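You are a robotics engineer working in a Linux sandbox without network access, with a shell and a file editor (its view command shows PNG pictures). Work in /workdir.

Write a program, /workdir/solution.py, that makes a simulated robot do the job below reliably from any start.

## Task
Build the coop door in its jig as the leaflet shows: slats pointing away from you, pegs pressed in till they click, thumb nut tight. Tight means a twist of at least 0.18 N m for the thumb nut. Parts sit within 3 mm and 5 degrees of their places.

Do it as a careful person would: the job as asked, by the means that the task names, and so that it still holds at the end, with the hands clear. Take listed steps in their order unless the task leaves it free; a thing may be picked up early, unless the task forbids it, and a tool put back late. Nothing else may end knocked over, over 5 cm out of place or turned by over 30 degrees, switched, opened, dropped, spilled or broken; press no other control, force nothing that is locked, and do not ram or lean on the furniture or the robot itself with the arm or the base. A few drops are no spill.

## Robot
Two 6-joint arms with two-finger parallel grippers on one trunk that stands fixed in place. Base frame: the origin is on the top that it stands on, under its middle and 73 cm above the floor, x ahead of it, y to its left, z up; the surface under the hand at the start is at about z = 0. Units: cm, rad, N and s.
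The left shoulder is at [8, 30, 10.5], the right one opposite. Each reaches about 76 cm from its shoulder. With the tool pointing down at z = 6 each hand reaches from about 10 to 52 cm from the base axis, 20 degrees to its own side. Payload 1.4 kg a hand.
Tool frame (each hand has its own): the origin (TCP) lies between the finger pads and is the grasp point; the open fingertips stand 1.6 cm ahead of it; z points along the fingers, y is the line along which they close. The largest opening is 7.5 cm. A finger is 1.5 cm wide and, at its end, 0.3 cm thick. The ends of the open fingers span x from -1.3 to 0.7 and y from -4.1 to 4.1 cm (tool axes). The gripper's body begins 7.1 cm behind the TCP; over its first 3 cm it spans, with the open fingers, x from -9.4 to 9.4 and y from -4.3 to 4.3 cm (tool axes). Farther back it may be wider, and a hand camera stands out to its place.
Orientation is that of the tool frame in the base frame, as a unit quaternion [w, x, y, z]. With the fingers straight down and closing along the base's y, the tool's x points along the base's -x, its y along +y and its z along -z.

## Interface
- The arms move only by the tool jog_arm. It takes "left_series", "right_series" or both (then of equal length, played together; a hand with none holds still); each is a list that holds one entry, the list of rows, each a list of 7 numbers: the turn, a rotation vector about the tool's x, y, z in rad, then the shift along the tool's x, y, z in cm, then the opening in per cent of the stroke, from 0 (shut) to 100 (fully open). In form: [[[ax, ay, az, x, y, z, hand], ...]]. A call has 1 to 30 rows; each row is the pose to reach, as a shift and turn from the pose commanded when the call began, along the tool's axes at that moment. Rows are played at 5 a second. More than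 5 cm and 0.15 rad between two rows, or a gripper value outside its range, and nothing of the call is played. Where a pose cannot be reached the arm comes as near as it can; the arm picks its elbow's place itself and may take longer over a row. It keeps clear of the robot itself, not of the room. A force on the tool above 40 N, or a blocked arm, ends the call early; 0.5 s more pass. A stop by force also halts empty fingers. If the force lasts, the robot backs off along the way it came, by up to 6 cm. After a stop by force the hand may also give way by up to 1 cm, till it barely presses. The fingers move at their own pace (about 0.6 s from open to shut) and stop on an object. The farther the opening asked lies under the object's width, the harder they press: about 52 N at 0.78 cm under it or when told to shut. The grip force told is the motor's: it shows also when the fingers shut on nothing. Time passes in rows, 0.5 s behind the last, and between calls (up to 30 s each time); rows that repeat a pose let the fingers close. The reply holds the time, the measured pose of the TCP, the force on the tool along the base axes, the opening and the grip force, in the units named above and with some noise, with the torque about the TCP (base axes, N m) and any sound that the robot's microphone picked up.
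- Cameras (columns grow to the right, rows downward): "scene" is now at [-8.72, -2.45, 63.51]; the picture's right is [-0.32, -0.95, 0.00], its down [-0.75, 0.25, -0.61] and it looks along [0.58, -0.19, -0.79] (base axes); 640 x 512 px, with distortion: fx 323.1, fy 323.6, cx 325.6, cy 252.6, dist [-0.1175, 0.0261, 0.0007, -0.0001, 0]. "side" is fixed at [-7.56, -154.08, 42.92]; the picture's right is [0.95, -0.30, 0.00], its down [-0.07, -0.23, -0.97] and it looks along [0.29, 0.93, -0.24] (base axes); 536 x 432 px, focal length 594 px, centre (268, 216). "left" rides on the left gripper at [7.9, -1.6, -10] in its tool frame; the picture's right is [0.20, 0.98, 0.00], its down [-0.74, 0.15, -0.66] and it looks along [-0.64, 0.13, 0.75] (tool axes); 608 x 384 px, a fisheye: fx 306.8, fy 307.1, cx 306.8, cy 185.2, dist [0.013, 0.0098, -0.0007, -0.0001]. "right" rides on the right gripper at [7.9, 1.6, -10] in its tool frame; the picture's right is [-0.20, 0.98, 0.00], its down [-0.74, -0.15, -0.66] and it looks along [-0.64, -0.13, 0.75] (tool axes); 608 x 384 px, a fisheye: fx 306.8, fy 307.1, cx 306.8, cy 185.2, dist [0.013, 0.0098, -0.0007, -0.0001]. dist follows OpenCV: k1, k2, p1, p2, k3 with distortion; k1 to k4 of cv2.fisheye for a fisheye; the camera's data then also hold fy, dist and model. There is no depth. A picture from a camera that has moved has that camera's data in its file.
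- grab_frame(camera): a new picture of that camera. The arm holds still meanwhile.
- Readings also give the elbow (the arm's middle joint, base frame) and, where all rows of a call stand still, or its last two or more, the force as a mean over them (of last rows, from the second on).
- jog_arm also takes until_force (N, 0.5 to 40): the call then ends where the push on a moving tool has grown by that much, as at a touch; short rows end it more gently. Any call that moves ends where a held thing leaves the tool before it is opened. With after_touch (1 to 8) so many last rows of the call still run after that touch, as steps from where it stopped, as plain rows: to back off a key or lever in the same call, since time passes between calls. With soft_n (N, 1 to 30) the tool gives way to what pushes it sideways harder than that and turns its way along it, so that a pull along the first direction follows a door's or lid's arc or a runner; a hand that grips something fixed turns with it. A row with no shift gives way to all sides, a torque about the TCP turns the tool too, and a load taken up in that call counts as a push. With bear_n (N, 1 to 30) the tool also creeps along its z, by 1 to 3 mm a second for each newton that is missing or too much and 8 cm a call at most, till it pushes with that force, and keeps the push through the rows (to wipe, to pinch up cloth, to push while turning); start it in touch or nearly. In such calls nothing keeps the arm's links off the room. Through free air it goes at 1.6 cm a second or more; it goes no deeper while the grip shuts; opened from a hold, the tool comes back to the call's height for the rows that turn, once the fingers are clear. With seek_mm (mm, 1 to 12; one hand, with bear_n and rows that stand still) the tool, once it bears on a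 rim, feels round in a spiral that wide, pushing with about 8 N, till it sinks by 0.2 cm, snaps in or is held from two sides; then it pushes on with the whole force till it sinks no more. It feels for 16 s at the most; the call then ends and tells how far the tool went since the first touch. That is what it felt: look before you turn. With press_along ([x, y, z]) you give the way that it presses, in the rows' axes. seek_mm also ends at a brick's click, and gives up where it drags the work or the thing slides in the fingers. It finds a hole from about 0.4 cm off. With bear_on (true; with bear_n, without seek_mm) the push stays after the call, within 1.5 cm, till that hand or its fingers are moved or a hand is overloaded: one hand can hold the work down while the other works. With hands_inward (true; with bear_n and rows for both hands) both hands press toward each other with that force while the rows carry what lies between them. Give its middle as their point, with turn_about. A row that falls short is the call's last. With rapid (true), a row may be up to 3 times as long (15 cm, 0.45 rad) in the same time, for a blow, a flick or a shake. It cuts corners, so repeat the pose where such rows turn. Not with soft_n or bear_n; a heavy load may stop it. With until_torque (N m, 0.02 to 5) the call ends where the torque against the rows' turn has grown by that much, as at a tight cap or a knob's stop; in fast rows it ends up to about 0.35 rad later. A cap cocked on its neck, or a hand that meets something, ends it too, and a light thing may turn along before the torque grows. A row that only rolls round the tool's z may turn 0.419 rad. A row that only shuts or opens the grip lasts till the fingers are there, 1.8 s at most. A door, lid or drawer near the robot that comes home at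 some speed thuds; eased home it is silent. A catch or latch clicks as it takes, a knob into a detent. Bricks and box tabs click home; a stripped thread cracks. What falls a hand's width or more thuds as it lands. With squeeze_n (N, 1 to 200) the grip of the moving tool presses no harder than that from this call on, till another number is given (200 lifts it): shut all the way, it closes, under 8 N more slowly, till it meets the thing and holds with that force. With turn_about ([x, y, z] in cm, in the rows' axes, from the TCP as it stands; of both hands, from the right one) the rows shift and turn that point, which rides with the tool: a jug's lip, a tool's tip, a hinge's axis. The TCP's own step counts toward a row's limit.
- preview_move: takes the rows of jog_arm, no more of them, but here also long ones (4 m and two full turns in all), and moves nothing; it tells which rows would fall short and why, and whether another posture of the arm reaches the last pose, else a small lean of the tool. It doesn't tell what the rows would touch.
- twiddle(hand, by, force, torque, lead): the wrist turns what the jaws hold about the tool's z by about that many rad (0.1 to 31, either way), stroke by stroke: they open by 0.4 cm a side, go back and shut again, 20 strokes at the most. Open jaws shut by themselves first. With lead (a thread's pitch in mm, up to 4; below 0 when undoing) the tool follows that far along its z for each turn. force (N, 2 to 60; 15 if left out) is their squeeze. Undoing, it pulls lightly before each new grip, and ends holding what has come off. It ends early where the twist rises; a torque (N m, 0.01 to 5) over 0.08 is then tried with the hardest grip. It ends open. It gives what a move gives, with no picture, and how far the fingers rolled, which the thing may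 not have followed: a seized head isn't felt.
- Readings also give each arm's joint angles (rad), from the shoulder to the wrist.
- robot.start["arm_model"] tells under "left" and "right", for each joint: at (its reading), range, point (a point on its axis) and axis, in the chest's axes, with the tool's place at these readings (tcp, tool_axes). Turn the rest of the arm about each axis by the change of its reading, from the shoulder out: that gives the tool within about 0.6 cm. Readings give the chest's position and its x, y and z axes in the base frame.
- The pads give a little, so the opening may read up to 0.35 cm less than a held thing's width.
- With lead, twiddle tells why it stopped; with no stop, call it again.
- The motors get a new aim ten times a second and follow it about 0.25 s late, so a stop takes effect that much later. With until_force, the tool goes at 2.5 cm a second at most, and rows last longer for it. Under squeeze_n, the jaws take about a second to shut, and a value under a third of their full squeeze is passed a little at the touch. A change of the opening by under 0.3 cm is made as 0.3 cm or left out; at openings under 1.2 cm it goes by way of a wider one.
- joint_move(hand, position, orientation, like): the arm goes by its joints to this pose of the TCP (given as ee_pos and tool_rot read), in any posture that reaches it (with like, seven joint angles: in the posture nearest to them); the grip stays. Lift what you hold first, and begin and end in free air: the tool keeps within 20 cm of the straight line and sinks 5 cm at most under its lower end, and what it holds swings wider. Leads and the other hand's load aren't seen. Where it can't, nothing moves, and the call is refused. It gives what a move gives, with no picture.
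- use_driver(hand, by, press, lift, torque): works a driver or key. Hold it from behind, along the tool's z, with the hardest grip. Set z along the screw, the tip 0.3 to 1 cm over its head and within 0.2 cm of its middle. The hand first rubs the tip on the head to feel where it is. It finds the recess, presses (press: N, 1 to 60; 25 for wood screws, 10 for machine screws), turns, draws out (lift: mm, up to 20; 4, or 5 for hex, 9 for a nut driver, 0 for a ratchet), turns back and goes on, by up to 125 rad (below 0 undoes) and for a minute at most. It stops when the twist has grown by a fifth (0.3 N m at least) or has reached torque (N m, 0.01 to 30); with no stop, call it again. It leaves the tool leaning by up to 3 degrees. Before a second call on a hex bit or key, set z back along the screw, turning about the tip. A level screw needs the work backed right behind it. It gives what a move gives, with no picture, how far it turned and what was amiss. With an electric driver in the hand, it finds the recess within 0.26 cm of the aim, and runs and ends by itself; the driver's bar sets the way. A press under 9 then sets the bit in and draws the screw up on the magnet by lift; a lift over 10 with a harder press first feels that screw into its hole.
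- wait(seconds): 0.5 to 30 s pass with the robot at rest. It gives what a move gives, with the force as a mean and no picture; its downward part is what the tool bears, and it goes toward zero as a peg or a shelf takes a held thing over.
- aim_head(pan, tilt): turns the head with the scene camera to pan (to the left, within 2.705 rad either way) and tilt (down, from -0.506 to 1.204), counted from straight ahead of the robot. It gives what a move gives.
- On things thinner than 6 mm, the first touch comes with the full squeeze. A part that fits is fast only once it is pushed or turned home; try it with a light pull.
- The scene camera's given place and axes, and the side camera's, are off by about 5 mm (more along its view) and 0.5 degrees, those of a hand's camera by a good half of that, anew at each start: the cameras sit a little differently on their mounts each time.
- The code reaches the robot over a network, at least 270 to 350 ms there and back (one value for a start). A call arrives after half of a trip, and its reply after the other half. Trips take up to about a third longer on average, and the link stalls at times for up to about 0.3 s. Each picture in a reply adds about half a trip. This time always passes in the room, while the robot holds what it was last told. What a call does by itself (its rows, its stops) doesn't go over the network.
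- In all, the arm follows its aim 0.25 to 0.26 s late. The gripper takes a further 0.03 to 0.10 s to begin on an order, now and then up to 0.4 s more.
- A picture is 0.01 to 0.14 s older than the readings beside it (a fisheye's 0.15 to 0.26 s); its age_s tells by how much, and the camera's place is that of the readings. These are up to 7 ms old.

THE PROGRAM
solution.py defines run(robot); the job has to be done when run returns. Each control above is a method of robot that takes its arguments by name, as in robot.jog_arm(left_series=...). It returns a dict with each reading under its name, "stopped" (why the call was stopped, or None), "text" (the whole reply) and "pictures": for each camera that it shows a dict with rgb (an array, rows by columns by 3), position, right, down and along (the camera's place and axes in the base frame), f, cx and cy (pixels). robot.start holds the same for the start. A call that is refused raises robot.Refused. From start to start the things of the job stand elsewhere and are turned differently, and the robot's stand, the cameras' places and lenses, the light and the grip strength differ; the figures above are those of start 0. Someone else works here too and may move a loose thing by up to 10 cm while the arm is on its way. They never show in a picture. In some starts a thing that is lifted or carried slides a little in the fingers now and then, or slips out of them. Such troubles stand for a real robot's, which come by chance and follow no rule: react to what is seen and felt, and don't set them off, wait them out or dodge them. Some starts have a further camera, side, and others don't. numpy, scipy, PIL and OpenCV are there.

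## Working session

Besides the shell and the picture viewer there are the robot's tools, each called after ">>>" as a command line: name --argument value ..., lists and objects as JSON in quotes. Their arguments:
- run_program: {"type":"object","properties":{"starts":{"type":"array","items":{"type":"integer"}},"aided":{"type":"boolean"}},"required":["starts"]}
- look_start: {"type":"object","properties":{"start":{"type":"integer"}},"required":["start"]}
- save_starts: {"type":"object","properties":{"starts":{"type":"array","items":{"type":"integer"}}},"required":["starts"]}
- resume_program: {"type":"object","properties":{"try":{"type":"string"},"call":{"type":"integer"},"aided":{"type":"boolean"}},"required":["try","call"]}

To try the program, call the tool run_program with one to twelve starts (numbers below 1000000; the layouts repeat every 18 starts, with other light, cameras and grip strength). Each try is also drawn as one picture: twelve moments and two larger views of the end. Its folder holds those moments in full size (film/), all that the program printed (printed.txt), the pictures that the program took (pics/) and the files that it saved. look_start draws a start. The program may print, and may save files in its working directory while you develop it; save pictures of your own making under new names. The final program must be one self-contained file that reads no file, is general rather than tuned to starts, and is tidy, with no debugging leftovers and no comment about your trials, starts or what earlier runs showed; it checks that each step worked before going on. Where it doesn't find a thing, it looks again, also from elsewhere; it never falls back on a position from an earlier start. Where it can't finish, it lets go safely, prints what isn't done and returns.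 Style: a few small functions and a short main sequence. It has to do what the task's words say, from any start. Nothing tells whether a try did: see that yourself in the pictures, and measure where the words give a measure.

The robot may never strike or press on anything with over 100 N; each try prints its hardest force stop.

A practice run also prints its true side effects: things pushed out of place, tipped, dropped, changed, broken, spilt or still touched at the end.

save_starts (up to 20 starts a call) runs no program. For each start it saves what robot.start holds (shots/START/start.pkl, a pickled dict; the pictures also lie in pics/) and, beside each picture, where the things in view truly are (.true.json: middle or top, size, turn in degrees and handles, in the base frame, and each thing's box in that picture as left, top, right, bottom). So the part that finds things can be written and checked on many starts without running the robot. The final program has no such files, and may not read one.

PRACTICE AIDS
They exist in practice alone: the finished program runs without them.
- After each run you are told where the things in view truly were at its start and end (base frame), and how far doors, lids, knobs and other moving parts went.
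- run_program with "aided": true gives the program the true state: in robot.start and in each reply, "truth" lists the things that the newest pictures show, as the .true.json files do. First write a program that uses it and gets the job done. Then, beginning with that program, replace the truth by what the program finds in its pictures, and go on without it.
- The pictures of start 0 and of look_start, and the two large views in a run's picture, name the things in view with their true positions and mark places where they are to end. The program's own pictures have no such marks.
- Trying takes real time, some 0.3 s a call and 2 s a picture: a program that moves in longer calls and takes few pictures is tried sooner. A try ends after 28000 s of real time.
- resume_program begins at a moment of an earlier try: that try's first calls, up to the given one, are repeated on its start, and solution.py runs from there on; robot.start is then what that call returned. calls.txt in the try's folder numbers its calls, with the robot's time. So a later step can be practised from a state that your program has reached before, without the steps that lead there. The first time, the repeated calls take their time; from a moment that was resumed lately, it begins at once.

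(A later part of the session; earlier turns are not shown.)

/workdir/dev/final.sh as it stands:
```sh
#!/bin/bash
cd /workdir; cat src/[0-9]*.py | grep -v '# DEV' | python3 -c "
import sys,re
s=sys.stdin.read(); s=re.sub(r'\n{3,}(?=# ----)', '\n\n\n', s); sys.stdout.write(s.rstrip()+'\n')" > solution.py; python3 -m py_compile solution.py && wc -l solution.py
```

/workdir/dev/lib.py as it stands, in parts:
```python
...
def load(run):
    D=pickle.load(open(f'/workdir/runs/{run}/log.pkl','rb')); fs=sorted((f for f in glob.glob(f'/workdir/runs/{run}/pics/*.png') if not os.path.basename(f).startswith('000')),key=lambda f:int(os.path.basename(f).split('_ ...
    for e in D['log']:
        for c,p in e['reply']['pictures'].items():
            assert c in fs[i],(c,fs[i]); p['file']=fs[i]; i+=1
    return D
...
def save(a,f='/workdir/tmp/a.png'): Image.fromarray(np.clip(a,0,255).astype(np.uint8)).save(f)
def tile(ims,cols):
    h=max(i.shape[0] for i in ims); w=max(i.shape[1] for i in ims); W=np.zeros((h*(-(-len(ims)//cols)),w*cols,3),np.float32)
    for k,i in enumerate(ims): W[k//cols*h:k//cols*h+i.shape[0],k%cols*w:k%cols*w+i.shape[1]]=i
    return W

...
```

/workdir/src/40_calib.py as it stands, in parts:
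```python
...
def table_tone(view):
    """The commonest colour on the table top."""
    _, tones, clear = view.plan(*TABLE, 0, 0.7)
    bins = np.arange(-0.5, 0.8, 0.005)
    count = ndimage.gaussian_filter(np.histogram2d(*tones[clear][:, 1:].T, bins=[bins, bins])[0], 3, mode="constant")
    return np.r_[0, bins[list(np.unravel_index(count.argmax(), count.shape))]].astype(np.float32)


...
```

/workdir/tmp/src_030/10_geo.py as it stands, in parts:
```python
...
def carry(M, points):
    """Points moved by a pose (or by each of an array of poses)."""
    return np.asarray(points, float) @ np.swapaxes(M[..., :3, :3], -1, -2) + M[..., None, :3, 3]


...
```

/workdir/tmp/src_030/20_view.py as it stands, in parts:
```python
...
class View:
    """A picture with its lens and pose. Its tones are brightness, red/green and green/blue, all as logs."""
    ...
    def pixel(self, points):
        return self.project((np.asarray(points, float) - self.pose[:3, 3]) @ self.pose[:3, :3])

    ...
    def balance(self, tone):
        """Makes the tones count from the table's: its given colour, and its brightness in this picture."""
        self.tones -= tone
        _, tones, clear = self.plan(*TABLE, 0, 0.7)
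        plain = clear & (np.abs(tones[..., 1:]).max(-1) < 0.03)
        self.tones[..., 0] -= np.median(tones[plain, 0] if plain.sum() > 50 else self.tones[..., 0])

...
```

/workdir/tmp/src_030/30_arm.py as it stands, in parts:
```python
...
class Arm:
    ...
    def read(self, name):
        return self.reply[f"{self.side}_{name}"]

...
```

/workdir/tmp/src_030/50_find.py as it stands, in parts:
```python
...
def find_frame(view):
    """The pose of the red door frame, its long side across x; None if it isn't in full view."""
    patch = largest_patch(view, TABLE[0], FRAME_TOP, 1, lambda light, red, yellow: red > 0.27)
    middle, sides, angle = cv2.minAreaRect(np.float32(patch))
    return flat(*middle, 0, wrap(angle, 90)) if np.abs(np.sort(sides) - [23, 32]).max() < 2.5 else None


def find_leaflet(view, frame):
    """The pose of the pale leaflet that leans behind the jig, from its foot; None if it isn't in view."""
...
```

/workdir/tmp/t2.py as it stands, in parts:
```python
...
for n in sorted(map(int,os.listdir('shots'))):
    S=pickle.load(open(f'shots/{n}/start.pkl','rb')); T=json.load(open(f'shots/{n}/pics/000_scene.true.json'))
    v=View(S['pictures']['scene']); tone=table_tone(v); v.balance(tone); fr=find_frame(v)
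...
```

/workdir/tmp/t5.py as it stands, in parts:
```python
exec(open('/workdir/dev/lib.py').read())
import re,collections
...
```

```bash
cd /workdir && dev/final.sh && rm -rf tmp/src_031 && cp -r src tmp/src_031 && cp solution.py tmp/solution_031.py && tail -45 solution.py
```

```text
1544 solution.py
        screw_down(held.arm, np.r_[goal[:2, 3], BOSS_TOP + BUTTON.height + 2.3])
    finally:
        let_go(bench, 1.3)
    bench.fixed.append((up(BUTTON.height) @ seat, NUT.points))
    if misplaced(BUTTON, bench.inspect(BUTTON, [seat]), seat):
        raise Trouble("the turn button has turned with the nut")


# ---------------------------------------------------------------- the job

def persist(bench, step, *args):
    """Does a step, anew where it miscarries."""
    for _ in range(6):
        try:
            free_hand(bench)
            return step(bench, *args)
        except Lost:
            continue
    raise Trouble("it keeps going wrong")


STEPS = ([("survey", Bench.survey), ("brace", fit_brace)]
         + [(f"slat {number}", fit_slat, groove) for number, groove in enumerate(GROOVES, 1)]
         + [(f"peg {number}", fit_peg, hole) for number, hole in enumerate(HOLES, 1)]
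         + [("turn button", fit_button), ("thumb nut", fit_nut)])


def stand_clear(bench):
    """Lays down what is still held and draws both arms back."""
    for action in (free_hand, lambda _: bench.park(bench.right), lambda _: bench.park(bench.left)):
        try:
            action(bench)
        except (Lost, Trouble, bench.robot.Refused):
            print("An arm couldn't be drawn back all the way.")


def run(robot):
    bench, steps = Bench(robot), list(STEPS)
    try:
        while steps:
            persist(bench, *steps[0][1:])
            steps.pop(0)
    except Exception as reason:
        print(f"Not done: {', '.join(step[0] for step in steps)} ({reason}).")
    stand_clear(bench)
```

>>> run_program --starts '[200,201,202,203,204,205,206,207,208,209,210,211]'

```text
start 200: the program ran to its end; ended at 2408 s after 664 calls; force stops 0; side effects: none; picture: runs/034_start200/film.png
truly, at the start (base frame, cm): pointed brace middle [46.3, -43.5, 0.8], turned 2.0 degrees; pointed slat middle [33.0, 6.4, 0.6], turned -88.0 degrees; pointed slat middle [29.4, 16.6, 0.6], turned -82.0 degrees; pointed slat middle [38.0, 37.8, 0.6], turned 91.0 degrees; pointed slat middle [34.9, 26.9, 0.6], turned -86.0 degrees; turn button middle [23.3, -73.0, 0.6], turned -154.0 degrees; wooden peg middle [54.8, -54.5, 0.7], turned -14.0 degrees; wooden peg middle [19.0, -35.6, 0.7], turned -105.0 degrees; wooden peg middle [13.7, -63.6, 0.7], turned 152.0 degrees; wooden peg middle [19.5, -64.3, 0.7], turned 101.0 degrees; wooden peg middle [47.3, -66.8, 0.7], turned -73.0 degrees; wooden peg middle [18.5, -26.0, 0.7], turned -134.0 degrees; wooden peg middle [6.6, -46.6, 0.7], turned 166.0 degrees; wooden peg middle [36.3, -49.5, 0.7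], turned 138.0 degrees; thumb nut middle [36.4, -69.2, 0.8], turned -76.0 degrees; door frame middle [37.0, -19.0, 4.3], turned -90.0 degrees
truly, at the end (base frame, cm): pointed brace middle [37.1, -19.1, 2.5], turned -58.0 degrees; pointed slat middle [37.2, -28.3, 4.0], turned -90.0 degrees; pointed slat middle [37.2, -22.2, 4.0], turned -90.0 degrees; pointed slat middle [37.2, -9.7, 4.0], turned -90.0 degrees; pointed slat middle [37.2, -15.9, 4.0], turned -90.0 degrees; turn button middle [37.0, -33.0, 5.4], turned -90.0 degrees; wooden peg middle [46.6, -28.4, 4.0], turned -111.0 degrees; wooden peg middle [27.6, -9.8, 4.0], turned 95.0 degrees; wooden peg middle [27.6, -22.2, 4.0], turned 95.0 degrees; wooden peg middle [27.6, -28.4, 4.0], turned -115.0 degrees; wooden peg middle [46.6, -22.2, 4.0], turned -104.0 degrees; wooden peg middle [27.6, -16.0, 4.0], turned 85.0 degrees; wooden peg middle [46.6, -9.8, 4.0], turned 44.0 degrees; wooden peg middle [46.6, -16.0, 4.0], turned 113.0 degrees; thumb nut middle [37.1, -33.1, 6.8], turned 130.0 degrees; peg block middle [28.0, -57.5, 1.1], turned -90.0 degrees

start 201: the program ran to its end; ended at 2875 s after 803 calls; force stops 0; side effects: none; picture: runs/034_start201/film.png
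truly, at the start (base frame, cm): pointed brace middle [29.2, -42.4, 0.8], turned 4.0 degrees; pointed slat middle [34.1, 5.3, 0.6], turned -90.0 degrees; pointed slat middle [37.7, 14.2, 0.6], turned -88.0 degrees; pointed slat middle [24.3, 22.2, 0.6], turned -88.0 degrees; pointed slat middle [45.1, 33.8, 0.6], turned -77.0 degrees; turn button middle [39.3, -51.5, 0.6], turned 121.0 degrees; wooden peg middle [41.0, -63.7, 0.7], turned 147.0 degrees; wooden peg middle [8.2, -44.9, 0.7], turned -120.0 degrees; wooden peg middle [9.5, -55.1, 0.7], turned 94.0 degrees; wooden peg middle [56.1, -47.1, 0.7], turned -162.0 degrees; wooden peg middle [19.5, -29.4, 0.7], turned 83.0 degrees; wooden peg middle [18.6, -35.1, 0.7], turned -116.0 degrees; wooden peg middle [48.0, -64.2, 0.7], turned -129.0 degrees; wooden peg middle [26.3, -71.6, 0.7], turned 161.0 degrees; thumb nut middle [46.5, -58.8, 0.8], turned 107.0 degrees; peg block middle [28.0, -57.5, 1.1], turned -90.0 degrees
truly, at the end (base frame, cm): pointed brace middle [37.1, -19.1, 2.5], turned -58.0 degrees; pointed slat middle [37.2, -28.3, 4.0], turned -90.0 degrees; pointed slat middle [37.2, -22.1, 4.0], turned -90.0 degrees; pointed slat middle [37.1, -15.9, 4.0], turned -90.0 degrees; pointed slat middle [37.2, -9.8, 4.0], turned -90.0 degrees; turn button middle [37.1, -33.1, 5.4], turned 90.0 degrees; wooden peg middle [46.6, -16.0, 4.0], turned 106.0 degrees; wooden peg middle [46.6, -22.2, 4.0], turned 65.0 degrees; wooden peg middle [46.6, -9.8, 4.0], turned 97.0 degrees; wooden peg middle [46.6, -28.4, 4.0], turned -86.0 degrees; wooden peg middle [27.6, -9.8, 4.0], turned -115.0 degrees; wooden peg middle [27.6, -16.0, 4.0], turned 139.0 degrees; wooden peg middle [27.6, -28.4, 4.0],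 turned -36.0 degrees; wooden peg middle [27.6, -22.2, 4.0], turned 66.0 degrees; thumb nut middle [37.1, -33.1, 6.8], turned -158.0 degrees; peg block middle [28.0, -57.5, 1.1], turned -90.0 degrees

start 202: the program ran to its end; ended at 2494 s after 721 calls; force stops 0; side effects: none; picture: runs/034_start202/film.png
truly, at the start (base frame, cm): pointed brace middle [37.0, -43.5, 0.8], turned 0.0 degrees; pointed slat middle [36.0, 4.3, 0.6], turned 86.0 degrees; pointed slat middle [43.2, 12.7, 0.6], turned -89.0 degrees; pointed slat middle [39.4, 21.9, 0.6], turned -94.0 degrees; pointed slat middle [41.7, 34.7, 0.6], turned -68.0 degrees; turn button middle [48.2, -57.4, 0.6], turned 133.0 degrees; wooden peg middle [40.6, -59.3, 0.7], turned -46.0 degrees; wooden peg middle [61.8, -46.4, 0.7], turned 128.0 degrees; wooden peg middle [41.9, -48.0, 0.7], turned 23.0 degrees; wooden peg middle [35.4, -49.5, 0.7], turned -167.0 degrees; wooden peg middle [33.4, -40.5, 0.7], turned 176.0 degrees; wooden peg middle [8.7, -44.1, 0.7], turned -154.0 degrees; wooden peg middle [18.4, -44.2, 0.7], turned -44.0 degrees; wooden peg middle [15.9, -58.4, 0.7], turned -144.0 degrees; thumb nut middle [33.6, -73.1, 0.8], turned -134.0 degrees; peg block middle [28.0, -57.5, 1.1], turned -90.0 degrees
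truly, at the end (base frame, cm): pointed brace middle [37.1, -19.0, 2.5], turned -58.0 degrees; pointed slat middle [37.2, -28.4, 4.0], turned -90.0 degrees; pointed slat middle [37.2, -22.2, 4.0], turned -90.0 degrees; pointed slat middle [37.1, -16.0, 4.0], turned -90.0 degrees; pointed slat middle [37.2, -9.8, 4.0], turned -90.0 degrees; turn button middle [37.0, -33.0, 5.4], turned 90.0 degrees; wooden peg middle [46.6, -22.2, 4.0], turned -114.0 degrees; wooden peg middle [27.6, -22.2, 4.0], turned -176.0 degrees; wooden peg middle [46.6, -16.0, 4.0], turned 165.0 degrees; wooden peg middle [46.6, -9.8, 4.0], turned 174.0 degrees; wooden peg middle [46.6, -28.4, 4.0], turned 59.0 degrees; wooden peg middle [27.6, -16.0, 4.0], turned 97.0 degrees; wooden peg middle [27.6, -28.4, 4.0], turned -67.0 degrees; wooden peg middle [27.6, -9.8, 4.0], turned 94.0 degrees; thumb nut middle [37.1, -33.1, 6.8], turned 83.0 degrees; peg block middle [28.0, -57.5, 1.1], turned -90.0 degrees

start 203: the program ran to its end; ended at 2469 s after 697 calls; force stops 0; side effects: none; picture: runs/034_start203/film.png
truly, at the start (base frame, cm): pointed brace middle [30.3, -42.2, 0.8], turned 2.0 degrees; pointed slat middle [37.2, 4.8, 0.6], turned -81.0 degrees; pointed slat middle [37.6, 14.3, 0.6], turned -92.0 degrees; pointed slat middle [27.4, 23.8, 0.6], turned -94.0 degrees; pointed slat middle [39.6, 35.8, 0.6], turned 97.0 degrees; turn button middle [39.9, -54.7, 0.6], turned 134.0 degrees; wooden peg middle [57.3, -39.5, 0.7], turned 64.0 degrees; wooden peg middle [7.2, -44.3, 0.7], turned -104.0 degrees; wooden peg middle [10.6, -52.9, 0.7], turned 89.0 degrees; wooden peg middle [47.7, -56.2, 0.7], turned -142.0 degrees; wooden peg middle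 [18.5, -51.0, 0.7], turned -131.0 degrees; wooden peg middle [12.8, -59.1, 0.7], turned -82.0 degrees; wooden peg middle [29.6, -70.1, 0.7], turned 109.0 degrees; wooden peg middle [16.0, -65.0, 0.7], turned -96.0 degrees; thumb nut middle [36.7, -69.9, 0.8], turned -64.0 degrees; door frame middle [37.0, -19.0, 4.3], turned -90.0 degrees
truly, at the end (base frame, cm): pointed brace middle [37.1, -19.1, 2.5], turned -58.0 degrees; pointed slat middle [37.1, -28.4, 4.0], turned -90.0 degrees; pointed slat middle [37.1, -22.2, 4.0], turned -90.0 degrees; pointed slat middle [37.1, -15.9, 4.0], turned -90.0 degrees; pointed slat middle [37.1, -9.8, 4.0], turned -90.0 degrees; turn button middle [37.1, -33.1, 5.4], turned 90.0 degrees; wooden peg middle [46.6, -28.4, 4.0], turned -99.0 degrees; wooden peg middle [27.6, -28.4, 4.0], turned -105.0 degrees; wooden peg middle [27.6, -22.2, 4.0], turned -175.0 degrees; wooden peg middle [46.6, -9.8, 4.0], turned -75.0 degrees; wooden peg middle [46.6, -22.2, 4.0], turned 95.0 degrees; wooden peg middle [27.6, -16.0, 4.0], turned 90.0 degrees; wooden peg middle [27.6, -9.8, 4.0], turned 94.0 degrees; wooden peg middle [46.6, -16.0, 4.0], turned 106.0 degrees; thumb nut middle [37.0, -33.1, 6.8], turned -100.0 degrees; peg block middle [28.0, -57.5, 1.1], turned -90.0 degrees

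start 204: the program ran to its end; ended at 2447 s after 695 calls; force stops 0; side effects: none; picture: runs/034_start204/film.png
truly, at the start (base frame, cm): pointed brace middle [53.4, -47.9, 0.8], turned 8.0 degrees; pointed slat middle [38.2, 2.9, 0.6], turned -95.0 degrees; pointed slat middle [30.4, 12.3, 0.6], turned 93.0 degrees; pointed slat middle [44.5, 20.2, 0.6], turned -88.0 degrees; pointed slat middle [31.8, 31.3, 0.6], turned -102.0 degrees; turn button middle [15.0, -39.5, 0.6], turned -84.0 degrees; wooden peg middle [34.0, -44.9, 0.7], turned -51.0 degrees; wooden peg middle [52.1, -54.4, 0.7], turned 91.0 degrees; wooden peg middle [37.5, -63.1, 0.7], turned 106.0 degrees; wooden peg middle [43.3, -38.5, 0.7], turned 173.0 degrees; wooden peg middle [40.4, -71.4, 0.7], turned 162.0 degrees; wooden peg middle [34.4, -75.3, 0.7], turned -143.0 degrees; wooden peg middle [53.6, -65.0, 0.7], turned -22.0 degrees; wooden peg middle [9.9, -44.4, 0.7], turned 75.0 degrees; thumb nut middle [42.2, -56.8, 0.8], turned 121.0 degrees; peg block middle [28.0, -57.5, 1.1], turned -90.0 degrees
truly, at the end (base frame, cm): pointed brace middle [37.0, -19.1, 2.5], turned -58.0 degrees; pointed slat middle [37.1, -28.4, 4.0], turned -90.0 degrees; pointed slat middle [37.1, -22.2, 4.0], turned -90.0 degrees; pointed slat middle [37.1, -16.0, 4.0], turned -90.0 degrees; pointed slat middle [37.1, -9.8, 4.0], turned -90.0 degrees; turn button middle [36.9, -33.1, 5.4], turned -90.0 degrees; wooden peg middle [46.5, -16.0, 4.0], turned 150.0 degrees; wooden peg middle [27.4, -28.3, 4.0], turned -176.0 degrees; wooden peg middle [27.4, -22.1, 4.0], turned 95.0 degrees; wooden peg middle [27.5, -9.7, 4.0], turned -145.0 degrees; wooden peg middle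 [46.4, -22.2, 4.0], turned 94.0 degrees; wooden peg middle [27.5, -15.9, 4.0], turned 175.0 degrees; wooden peg middle [46.4, -28.4, 4.0], turned -113.0 degrees; wooden peg middle [46.5, -9.8, 4.0], turned -76.0 degrees; thumb nut middle [36.9, -33.1, 6.8], turned 33.0 degrees; peg block middle [28.0, -57.5, 1.1], turned -90.0 degrees

start 205: the program ran to its end; ended at 2528 s after 696 calls; force stops 0; side effects: none; picture: runs/034_start205/film.png
truly, at the start (base frame, cm): pointed brace middle [37.3, -43.9, 0.8], turned 3.0 degrees; pointed slat middle [34.1, 6.5, 0.6], turned -88.0 degrees; pointed slat middle [39.1, 13.8, 0.6], turned -90.0 degrees; pointed slat middle [37.1, 21.3, 0.6], turned -92.0 degrees; pointed slat middle [47.1, 30.1, 0.6], turned 93.0 degrees; turn button middle [14.3, -42.8, 0.6], turned -94.0 degrees; wooden peg middle [37.3, -57.2, 0.7], turned 29.0 degrees; wooden peg middle [36.7, -73.7, 0.7], turned 164.0 degrees; wooden peg middle [42.7, -68.6, 0.7], turned -22.0 degrees; wooden peg middle [28.3, -38.4, 0.6], turned -56.0 degrees; wooden peg middle [50.2, -58.6, 0.7], turned 127.0 degrees; wooden peg middle [5.4, -54.2, 0.7], turned 140.0 degrees; wooden peg middle [45.2, -50.1, 0.7], turned 34.0 degrees; wooden peg middle [15.2, -55.0, 0.7], turned -76.0 degrees; thumb nut middle [42.6, -55.5, 0.8], turned 179.0 degrees; peg block middle [28.0, -57.5, 1.1], turned -90.0 degrees
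truly, at the end (base frame, cm): pointed brace middle [37.1, -19.2, 2.5], turned -58.0 degrees; pointed slat middle [37.2, -28.4, 4.0], turned -90.0 degrees; pointed slat middle [37.2, -22.2, 4.0], turned -90.0 degrees; pointed slat middle [37.1, -15.9, 4.0], turned -90.0 degrees; pointed slat middle [37.2, -9.7, 4.0], turned -90.0 degrees; turn button middle [37.0, -33.0, 5.4], turned -90.0 degrees; wooden peg middle [46.5, -22.2, 4.0], turned -66.0 degrees; wooden peg middle [27.6, -16.0, 4.0], turned 143.0 degrees; wooden peg middle [27.5, -22.2, 4.0], turned 93.0 degrees; wooden peg middle [27.6, -9.8, 4.0], turned 124.0 degrees; wooden peg middle [46.6, -16.0, 4.0], turned 107.0 degrees; wooden peg middle [27.5, -28.4, 4.0], turned -135.0 degrees; wooden peg middle [46.5, -28.4, 4.0], turned -55.0 degrees; wooden peg middle [46.6, -9.8, 4.0], turned 145.0 degrees; thumb nut middle [37.0, -33.1, 6.8], turned 84.0 degrees; peg block middle [28.0, -57.5, 1.1], turned -90.0 degrees

start 206: the program ran to its end; ended at 2458 s after 686 calls; force stops 0; side effects: none; picture: runs/034_start206/film.png
truly, at the start (base frame, cm): pointed brace middle [50.1, -59.2, 0.8], turned -89.0 degrees; pointed slat middle [46.5, 3.6, 0.6], turned -92.0 degrees; pointed slat middle [42.1, 12.6, 0.6], turned -94.0 degrees; pointed slat middle [37.6, 22.6, 0.6], turned 89.0 degrees; pointed slat middle [26.6, 30.9, 0.6], turned -87.0 degrees; turn button middle [12.0, -66.1, 0.6], turned 153.0 degrees; wooden peg middle [43.1, -47.2, 0.7], turned 179.0 degrees; wooden peg middle [32.3, -43.7, 0.7], turned 12.0 degrees; wooden peg middle [16.7, -52.8, 0.7], turned -111.0 degrees; wooden peg middle [34.4, -70.2, 0.7], turned -170.0 degrees; wooden peg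 middle [37.9, -57.2, 0.7], turned 0.0 degrees; wooden peg middle [18.7, -63.7, 0.7], turned 138.0 degrees; wooden peg middle [28.5, -39.5, 0.7], turned -43.0 degrees; wooden peg middle [20.1, -42.3, 0.7], turned -176.0 degrees; thumb nut middle [38.1, -40.1, 0.8], turned 54.0 degrees; peg block middle [28.0, -57.5, 1.1], turned -90.0 degrees
truly, at the end (base frame, cm): pointed brace middle [37.2, -19.1, 2.5], turned -58.0 degrees; pointed slat middle [37.2, -22.2, 4.0], turned -90.0 degrees; pointed slat middle [37.2, -28.4, 4.0], turned -90.0 degrees; pointed slat middle [37.1, -16.0, 4.0], turned -90.0 degrees; pointed slat middle [37.2, -9.7, 4.0], turned -90.0 degrees; turn button middle [37.1, -33.0, 5.4], turned -90.0 degrees; wooden peg middle [27.6, -22.2, 4.0], turned 157.0 degrees; wooden peg middle [46.6, -28.4, 4.0], turned -99.0 degrees; wooden peg middle [46.6, -9.8, 4.0], turned -90.0 degrees; wooden peg middle [27.6, -9.8, 4.0], turned -175.0 degrees; wooden peg middle [46.6, -22.2, 4.0], turned -125.0 degrees; wooden peg middle [27.6, -16.0, 4.0], turned 176.0 degrees; wooden peg middle [46.6, -16.0, 4.0], turned -48.0 degrees; wooden peg middle [27.6, -28.4, 4.0], turned -145.0 degrees; thumb nut middle [37.1, -33.1, 6.8], turned 136.0 degrees; peg block middle [28.0, -57.5, 1.1], turned -90.0 degrees

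start 207: the program ran to its end; ended at 2740 s after 748 calls; force stops 0; side effects: none; picture: runs/034_start207/film.png
truly, at the start (base frame, cm): pointed brace middle [28.2, -42.3, 0.8], turned -8.0 degrees; pointed slat middle [36.6, 5.3, 0.6], turned -87.0 degrees; pointed slat middle [28.4, 13.0, 0.6], turned -91.0 degrees; pointed slat middle [49.5, 21.3, 0.6], turned -90.0 degrees; pointed slat middle [37.5, 33.5, 0.6], turned 75.0 degrees; turn button middle [50.9, -62.9, 0.6], turned 69.0 degrees; wooden peg middle [42.7, -49.8, 0.7], turned -83.0 degrees; wooden peg middle [21.7, -68.9, 0.7], turned 156.0 degrees; wooden peg middle [36.6, -71.9, 0.7], turned 56.0 degrees; wooden peg middle [43.9, -56.9, 0.7], turned 121.0 degrees; wooden peg middle [14.8, -54.7, 0.7], turned -94.0 degrees; wooden peg middle [42.1, -75.1, 0.7], turned -156.0 degrees; wooden peg middle [38.7, -51.7, 0.7], turned 67.0 degrees; wooden peg middle [14.5, -61.1, 0.7], turned -115.0 degrees; thumb nut middle [48.4, -46.8, 0.8], turned -173.0 degrees; peg block middle [28.0, -57.5, 1.1], turned -90.0 degrees
truly, at the end (base frame, cm): pointed brace middle [37.1, -19.1, 2.5], turned -58.0 degrees; pointed slat middle [37.2, -28.3, 4.0], turned -90.0 degrees; pointed slat middle [37.1, -22.1, 4.0], turned -90.0 degrees; pointed slat middle [37.1, -15.9, 4.0], turned -90.0 degrees; pointed slat middle [37.1, -9.8, 4.0], turned -90.0 degrees; turn button middle [37.0, -33.0, 5.4], turned -89.0 degrees; wooden peg middle [46.5, -22.2, 4.0], turned 66.0 degrees; wooden peg middle [27.5, -16.0, 4.0], turned 174.0 degrees; wooden peg middle [27.5, -9.8, 4.0], turned 148.0 degrees; wooden peg middle [27.5, -28.4, 4.0], turned 14.0 degrees; wooden peg middle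 [27.5, -22.2, 4.0], turned 94.0 degrees; wooden peg middle [46.5, -16.0, 4.0], turned 105.0 degrees; wooden peg middle [46.5, -9.8, 4.0], turned 173.0 degrees; wooden peg middle [46.5, -28.4, 4.0], turned -89.0 degrees; thumb nut middle [37.0, -33.1, 6.8], turned 85.0 degrees; peg block middle [28.0, -57.5, 1.1], turned -90.0 degrees

start 208: the program ran to its end; ended at 2754 s after 769 calls; force stops 0; side effects: none; picture: runs/034_start208/film.png
truly, at the start (base frame, cm): pointed brace middle [38.2, -44.2, 0.8], turned 1.0 degrees; pointed slat middle [35.7, 4.7, 0.6], turned -93.0 degrees; pointed slat middle [36.4, 13.4, 0.6], turned -89.0 degrees; pointed slat middle [33.4, 22.1, 0.6], turned -91.0 degrees; pointed slat middle [47.1, 33.4, 0.6], turned 81.0 degrees; turn button middle [13.5, -41.6, 0.6], turned 147.0 degrees; wooden peg middle [39.3, -38.5, 0.7], turned 159.0 degrees; wooden peg middle [44.3, -51.7, 0.7], turned 75.0 degrees; wooden peg middle [47.3, -39.3, 0.7], turned 126.0 degrees; wooden peg middle [31.1, -68.8, 0.7], turned -147.0 degrees; wooden peg middle [19.7, -57.5, 0.7], turned 102.0 degrees; wooden peg middle [36.1, -51.7, 0.7], turned -13.0 degrees; wooden peg middle [37.2, -63.7, 0.7], turned -44.0 degrees; wooden peg middle [14.2, -56.9, 0.7], turned 64.0 degrees; thumb nut middle [25.0, -75.2, 0.8], turned 83.0 degrees; peg block middle [28.0, -57.5, 1.1], turned -90.0 degrees
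truly, at the end (base frame, cm): pointed brace middle [37.0, -19.1, 2.5], turned -58.0 degrees; pointed slat middle [37.1, -28.4, 4.0], turned -90.0 degrees; pointed slat middle [37.1, -22.2, 4.0], turned -90.0 degrees; pointed slat middle [37.1, -15.9, 4.0], turned -90.0 degrees; pointed slat middle [37.1, -9.8, 4.0], turned -90.0 degrees; turn button middle [37.0, -33.1, 5.4], turned -90.0 degrees; wooden peg middle [27.5, -9.8, 4.0], turned -103.0 degrees; wooden peg middle [46.5, -16.0, 4.0], turned -73.0 degrees; wooden peg middle [46.5, -22.2, 4.0], turned -153.0 degrees; wooden peg middle [27.5, -22.2, 4.0], turned 155.0 degrees; wooden peg middle [46.5, -9.8, 4.0], turned 76.0 degrees; wooden peg middle [46.5, -28.4, 4.0], turned -104.0 degrees; wooden peg middle [27.5, -16.0, 4.0], turned 145.0 degrees; wooden peg middle [27.5, -28.4, 4.0], turned -76.0 degrees; thumb nut middle [37.0, -33.1, 6.8], turned 26.0 degrees; peg block middle [28.0, -57.5, 1.1], turned -90.0 degrees

start 209: the program ran to its end; ended at 2478 s after 704 calls; force stops 0; side effects: none; picture: runs/034_start209/film.png
truly, at the start (base frame, cm): pointed brace middle [31.1, -43.6, 0.8], turned -180.0 degrees; pointed slat middle [29.9, 5.1, 0.6], turned -92.0 degrees; pointed slat middle [34.1, 13.0, 0.6], turned -88.0 degrees; pointed slat middle [54.0, 23.0, 0.6], turned -92.0 degrees; pointed slat middle [28.2, 33.0, 0.6], turned -80.0 degrees; turn button middle [40.2, -63.0, 0.6], turned 9.0 degrees; wooden peg middle [33.9, -69.3, 0.7], turned 172.0 degrees; wooden peg middle [46.0, -67.9, 0.7], turned -127.0 degrees; wooden peg middle [45.7, -49.2, 0.7], turned 87.0 degrees; wooden peg middle [12.2, -48.0, 0.7], turned -17.0 degrees; wooden peg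 middle [14.3, -68.9, 0.7], turned 139.0 degrees; wooden peg middle [49.0, -54.6, 0.7], turned -35.0 degrees; wooden peg middle [41.9, -38.7, 0.7], turned -7.0 degrees; wooden peg middle [11.4, -58.5, 0.7], turned 160.0 degrees; thumb nut middle [51.7, -64.4, 0.8], turned 11.0 degrees; peg block middle [28.0, -57.5, 1.1], turned -90.0 degrees
truly, at the end (base frame, cm): pointed brace middle [37.0, -19.1, 2.5], turned 122.0 degrees; pointed slat middle [37.1, -28.4, 4.0], turned -90.0 degrees; pointed slat middle [37.2, -22.2, 4.0], turned -90.0 degrees; pointed slat middle [37.1, -16.0, 4.0], turned -90.0 degrees; pointed slat middle [37.2, -9.8, 4.0], turned -90.0 degrees; turn button middle [37.0, -33.0, 5.4], turned 90.0 degrees; wooden peg middle [27.5, -22.2, 4.0], turned 35.0 degrees; wooden peg middle [27.5, -28.4, 4.0], turned -114.0 degrees; wooden peg middle [46.6, -16.0, 4.0], turned -74.0 degrees; wooden peg middle [46.5, -22.2, 4.0], turned -125.0 degrees; wooden peg middle [27.6, -16.0, 4.0], turned 176.0 degrees; wooden peg middle [46.5, -28.4, 4.0], turned -111.0 degrees; wooden peg middle [27.6, -9.8, 4.0], turned 95.0 degrees; wooden peg middle [46.6, -9.8, 4.0], turned 115.0 degrees; thumb nut middle [37.0, -33.1, 6.8], turned -54.0 degrees; peg block middle [28.0, -57.5, 1.1], turned -90.0 degrees

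start 210: the program ran to its end; ended at 2467 s after 685 calls; force stops 0; side effects: none; picture: runs/034_start210/film.png
truly, at the start (base frame, cm): pointed brace middle [35.1, -44.6, 0.8], turned 178.0 degrees; pointed slat middle [36.6, 5.5, 0.6], turned -90.0 degrees; pointed slat middle [39.2, 13.0, 0.6], turned -94.0 degrees; pointed slat middle [38.7, 21.7, 0.6], turned -91.0 degrees; pointed slat middle [27.2, 30.4, 0.6], turned -82.0 degrees; turn button middle [44.4, -68.1, 0.6], turned -149.0 degrees; wooden peg middle [37.4, -39.0, 0.7], turned -1.0 degrees; wooden peg middle [34.2, -67.1, 0.7], turned -119.0 degrees; wooden peg middle [12.5, -47.1, 0.7], turned 35.0 degrees; wooden peg middle [14.8, -62.8, 0.7], turned 68.0 degrees; wooden peg middle [3.8, -43.6, 0.7], turned 150.0 degrees; wooden peg middle [37.7, -54.2, 0.7], turned -101.0 degrees; wooden peg middle [14.4, -68.5, 0.7], turned -21.0 degrees; wooden peg middle [55.1, -55.8, 0.7], turned 118.0 degrees; thumb nut middle [52.5, -66.7, 0.8], turned 130.0 degrees; peg block middle [28.0, -57.5, 1.1], turned -90.0 degrees
truly, at the end (base frame, cm): pointed brace middle [37.1, -19.1, 2.5], turned 122.0 degrees; pointed slat middle [37.1, -28.3, 4.0], turned -90.0 degrees; pointed slat middle [37.1, -22.2, 4.0], turned -90.0 degrees; pointed slat middle [37.2, -15.9, 4.0], turned -90.0 degrees; pointed slat middle [37.2, -9.8, 4.0], turned -90.0 degrees; turn button middle [37.0, -33.0, 5.4], turned -90.0 degrees; wooden peg middle [27.5, -9.8, 4.0], turned 157.0 degrees; wooden peg middle [46.5, -22.2, 4.0], turned -110.0 degrees; wooden peg middle [46.5, -9.8, 4.0], turned -106.0 degrees; wooden peg middle [27.5, -16.0, 4.0], turned 25.0 degrees; wooden peg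 middle [27.5, -22.2, 4.0], turned 143.0 degrees; wooden peg middle [46.5, -28.4, 4.0], turned -101.0 degrees; wooden peg middle [46.5, -16.0, 4.0], turned -77.0 degrees; wooden peg middle [27.5, -28.4, 4.0], turned -115.0 degrees; thumb nut middle [37.0, -33.1, 6.8], turned 78.0 degrees; peg block middle [28.0, -57.5, 1.1], turned -90.0 degrees

start 211: the program ran to its end; ended at 2515 s after 700 calls; force stops 0; side effects: none; picture: runs/034_start211/film.png
truly, at the start (base frame, cm): pointed brace middle [46.3, -44.0, 0.8], turned -2.0 degrees; pointed slat middle [36.8, 4.1, 0.6], turned -92.0 degrees; pointed slat middle [44.6, 14.2, 0.6], turned -86.0 degrees; pointed slat middle [26.5, 22.1, 0.6], turned -93.0 degrees; pointed slat middle [35.0, 32.7, 0.6], turned -77.0 degrees; turn button middle [61.5, -51.0, 0.6], turned -95.0 degrees; wooden peg middle [26.0, -74.9, 0.7], turned 25.0 degrees; wooden peg middle [46.2, -70.3, 0.7], turned 121.0 degrees; wooden peg middle [41.7, -50.5, 0.7], turned -24.0 degrees; wooden peg middle [54.2, -53.3, 0.7], turned -61.0 degrees; wooden peg middle [10.1, -50.5, 0.7], turned -8.0 degrees; wooden peg middle [12.2, -40.6, 0.7], turned 1.0 degrees; wooden peg middle [37.6, -57.9, 0.7], turned 142.0 degrees; wooden peg middle [24.7, -43.5, 0.7], turned -121.0 degrees; thumb nut middle [43.2, -55.4, 0.8], turned 32.0 degrees; peg block middle [28.0, -57.5, 1.1], turned -90.0 degrees
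truly, at the end (base frame, cm): pointed brace middle [37.1, -19.1, 2.5], turned -58.0 degrees; pointed slat middle [37.1, -28.4, 4.0], turned -90.0 degrees; pointed slat middle [37.1, -22.1, 4.0], turned -90.0 degrees; pointed slat middle [37.1, -16.0, 4.0], turned -90.0 degrees; pointed slat middle [37.2, -9.7, 4.0], turned -90.0 degrees; turn button middle [37.0, -33.1, 5.4], turned -90.0 degrees; wooden peg middle [27.6, -9.8, 4.0], turned 94.0 degrees; wooden peg middle [27.6, -16.0, 4.0], turned 145.0 degrees; wooden peg middle [46.6, -28.4, 4.0], turned -103.0 degrees; wooden peg middle [46.6, -22.2, 4.0], turned -114.0 degrees; wooden peg middle [46.6, -16.0, 4.0], turned -89.0 degrees; wooden peg middle [27.6, -28.4, 4.0], turned -115.0 degrees; wooden peg middle [27.6, -22.2, 4.0], turned 121.0 degrees; wooden peg middle [46.6, -9.8, 4.0], turned -135.0 degrees; thumb nut middle [37.1, -33.1, 6.8], turned -50.0 degrees; peg block middle [28.0, -57.5, 1.1], turned -90.0 degrees
```

```bash
cd /workdir && cmp solution.py tmp/solution_031.py && echo same; ls runs/034_start200; for r in runs/034_*; do echo "$r printed: [$(cat $r/printed.txt)]"; done; head -5 runs/034_start200/calls.txt; tail -12 runs/034_start200/calls.txt | cut -c1-260
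```

```text
same
calls.txt
film
film.png
pics
printed.txt
solution.py
runs/034_start200 printed: []
runs/034_start201 printed: []
runs/034_start202 printed: []
runs/034_start203 printed: []
runs/034_start204 printed: []
runs/034_start205 printed: []
runs/034_start206 printed: []
runs/034_start207 printed: []
runs/034_start208 printed: []
runs/034_start209 printed: []
runs/034_start210 printed: []
runs/034_start211 printed: []
1 5.0 s jog_arm
2 8.3 s jog_arm
3 9.7 s aim_head
4 10.0 s grab_frame
5 17.8 s jog_arm
653 2364.2 s jog_arm
654 2368.8 s jog_arm
655 2373.4 s jog_arm
656 2378.1 s jog_arm
657 2382.7 s jog_arm
658 2387.4 s jog_arm
659 2392.1 s jog_arm
660 2394.9 s jog_arm
661 2396.8 s jog_arm
662 2402.3 s jog_arm
663 2402.6 s grab_frame
664 2407.5 s jog_arm
```

View /workdir/runs/034_start201/film.png

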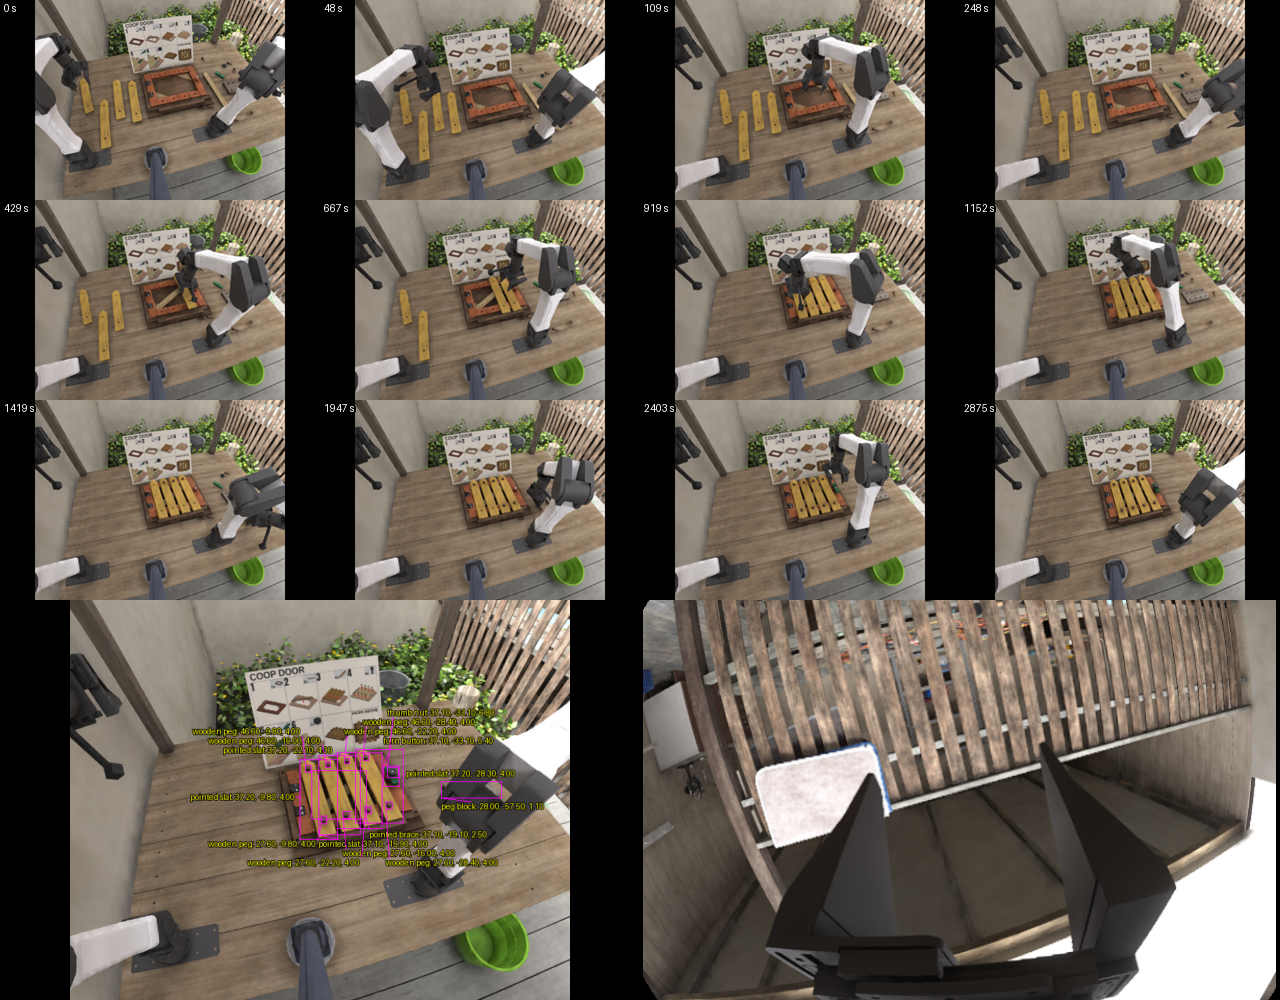

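```bash
cd /workdir && export OMP_NUM_THREADS=1 && ls runs/034_start201/film | head -30; ls runs/034_start201/pics | tail -4; python3 - <<'E'
exec(open('/workdir/dev/lib.py').read())
ims=[]
for r in sorted(glob.glob('runs/034_*')):
    fs=sorted(glob.glob(r+'/pics/*right.png'),key=lambda f:int(os.path.basename(f).split('_')[0]))
    im=np.float32(Image.open(fs[-1]).convert('RGB'))[:300,84:524].copy(); cv2.putText(im,r[-3:],(5,20),0,0.7,(255,255,255),2); ims.append(im)
save(tile(ims,3))
# leaflet, straightened
best=None
for n in (101,126,150,134):
    S=pickle.load(open(f'shots/{n}/start.pkl','rb')); v=View(S['pictures']['scene']); v.balance(table_tone(v)); lf=find_leaflet(v,find_frame(v))
    y,z=np.meshgrid(np.arange(23,-23,-0.07),np.arange(32,-2,-0.07)); P=carry(lf,np.dstack([0*y,y,z])); uv=np.float32(v.pixel(P))
    best=(best or [])+[cv2.remap(v.rgb,uv[...,0],uv[...,1],cv2.INTER_CUBIC)]
save(tile(best,2),'tmp/b.png')
E
```

```text
00_0s.png
01_48s.png
02_109s.png
03_248s.png
04_429s.png
05_667s.png
06_919s.png
07_1152s.png
08_1419s.png
09_1947s.png
10_2403s.png
11_2875s.png
774_right.json
774_right.png
872_right.json
872_right.png
```

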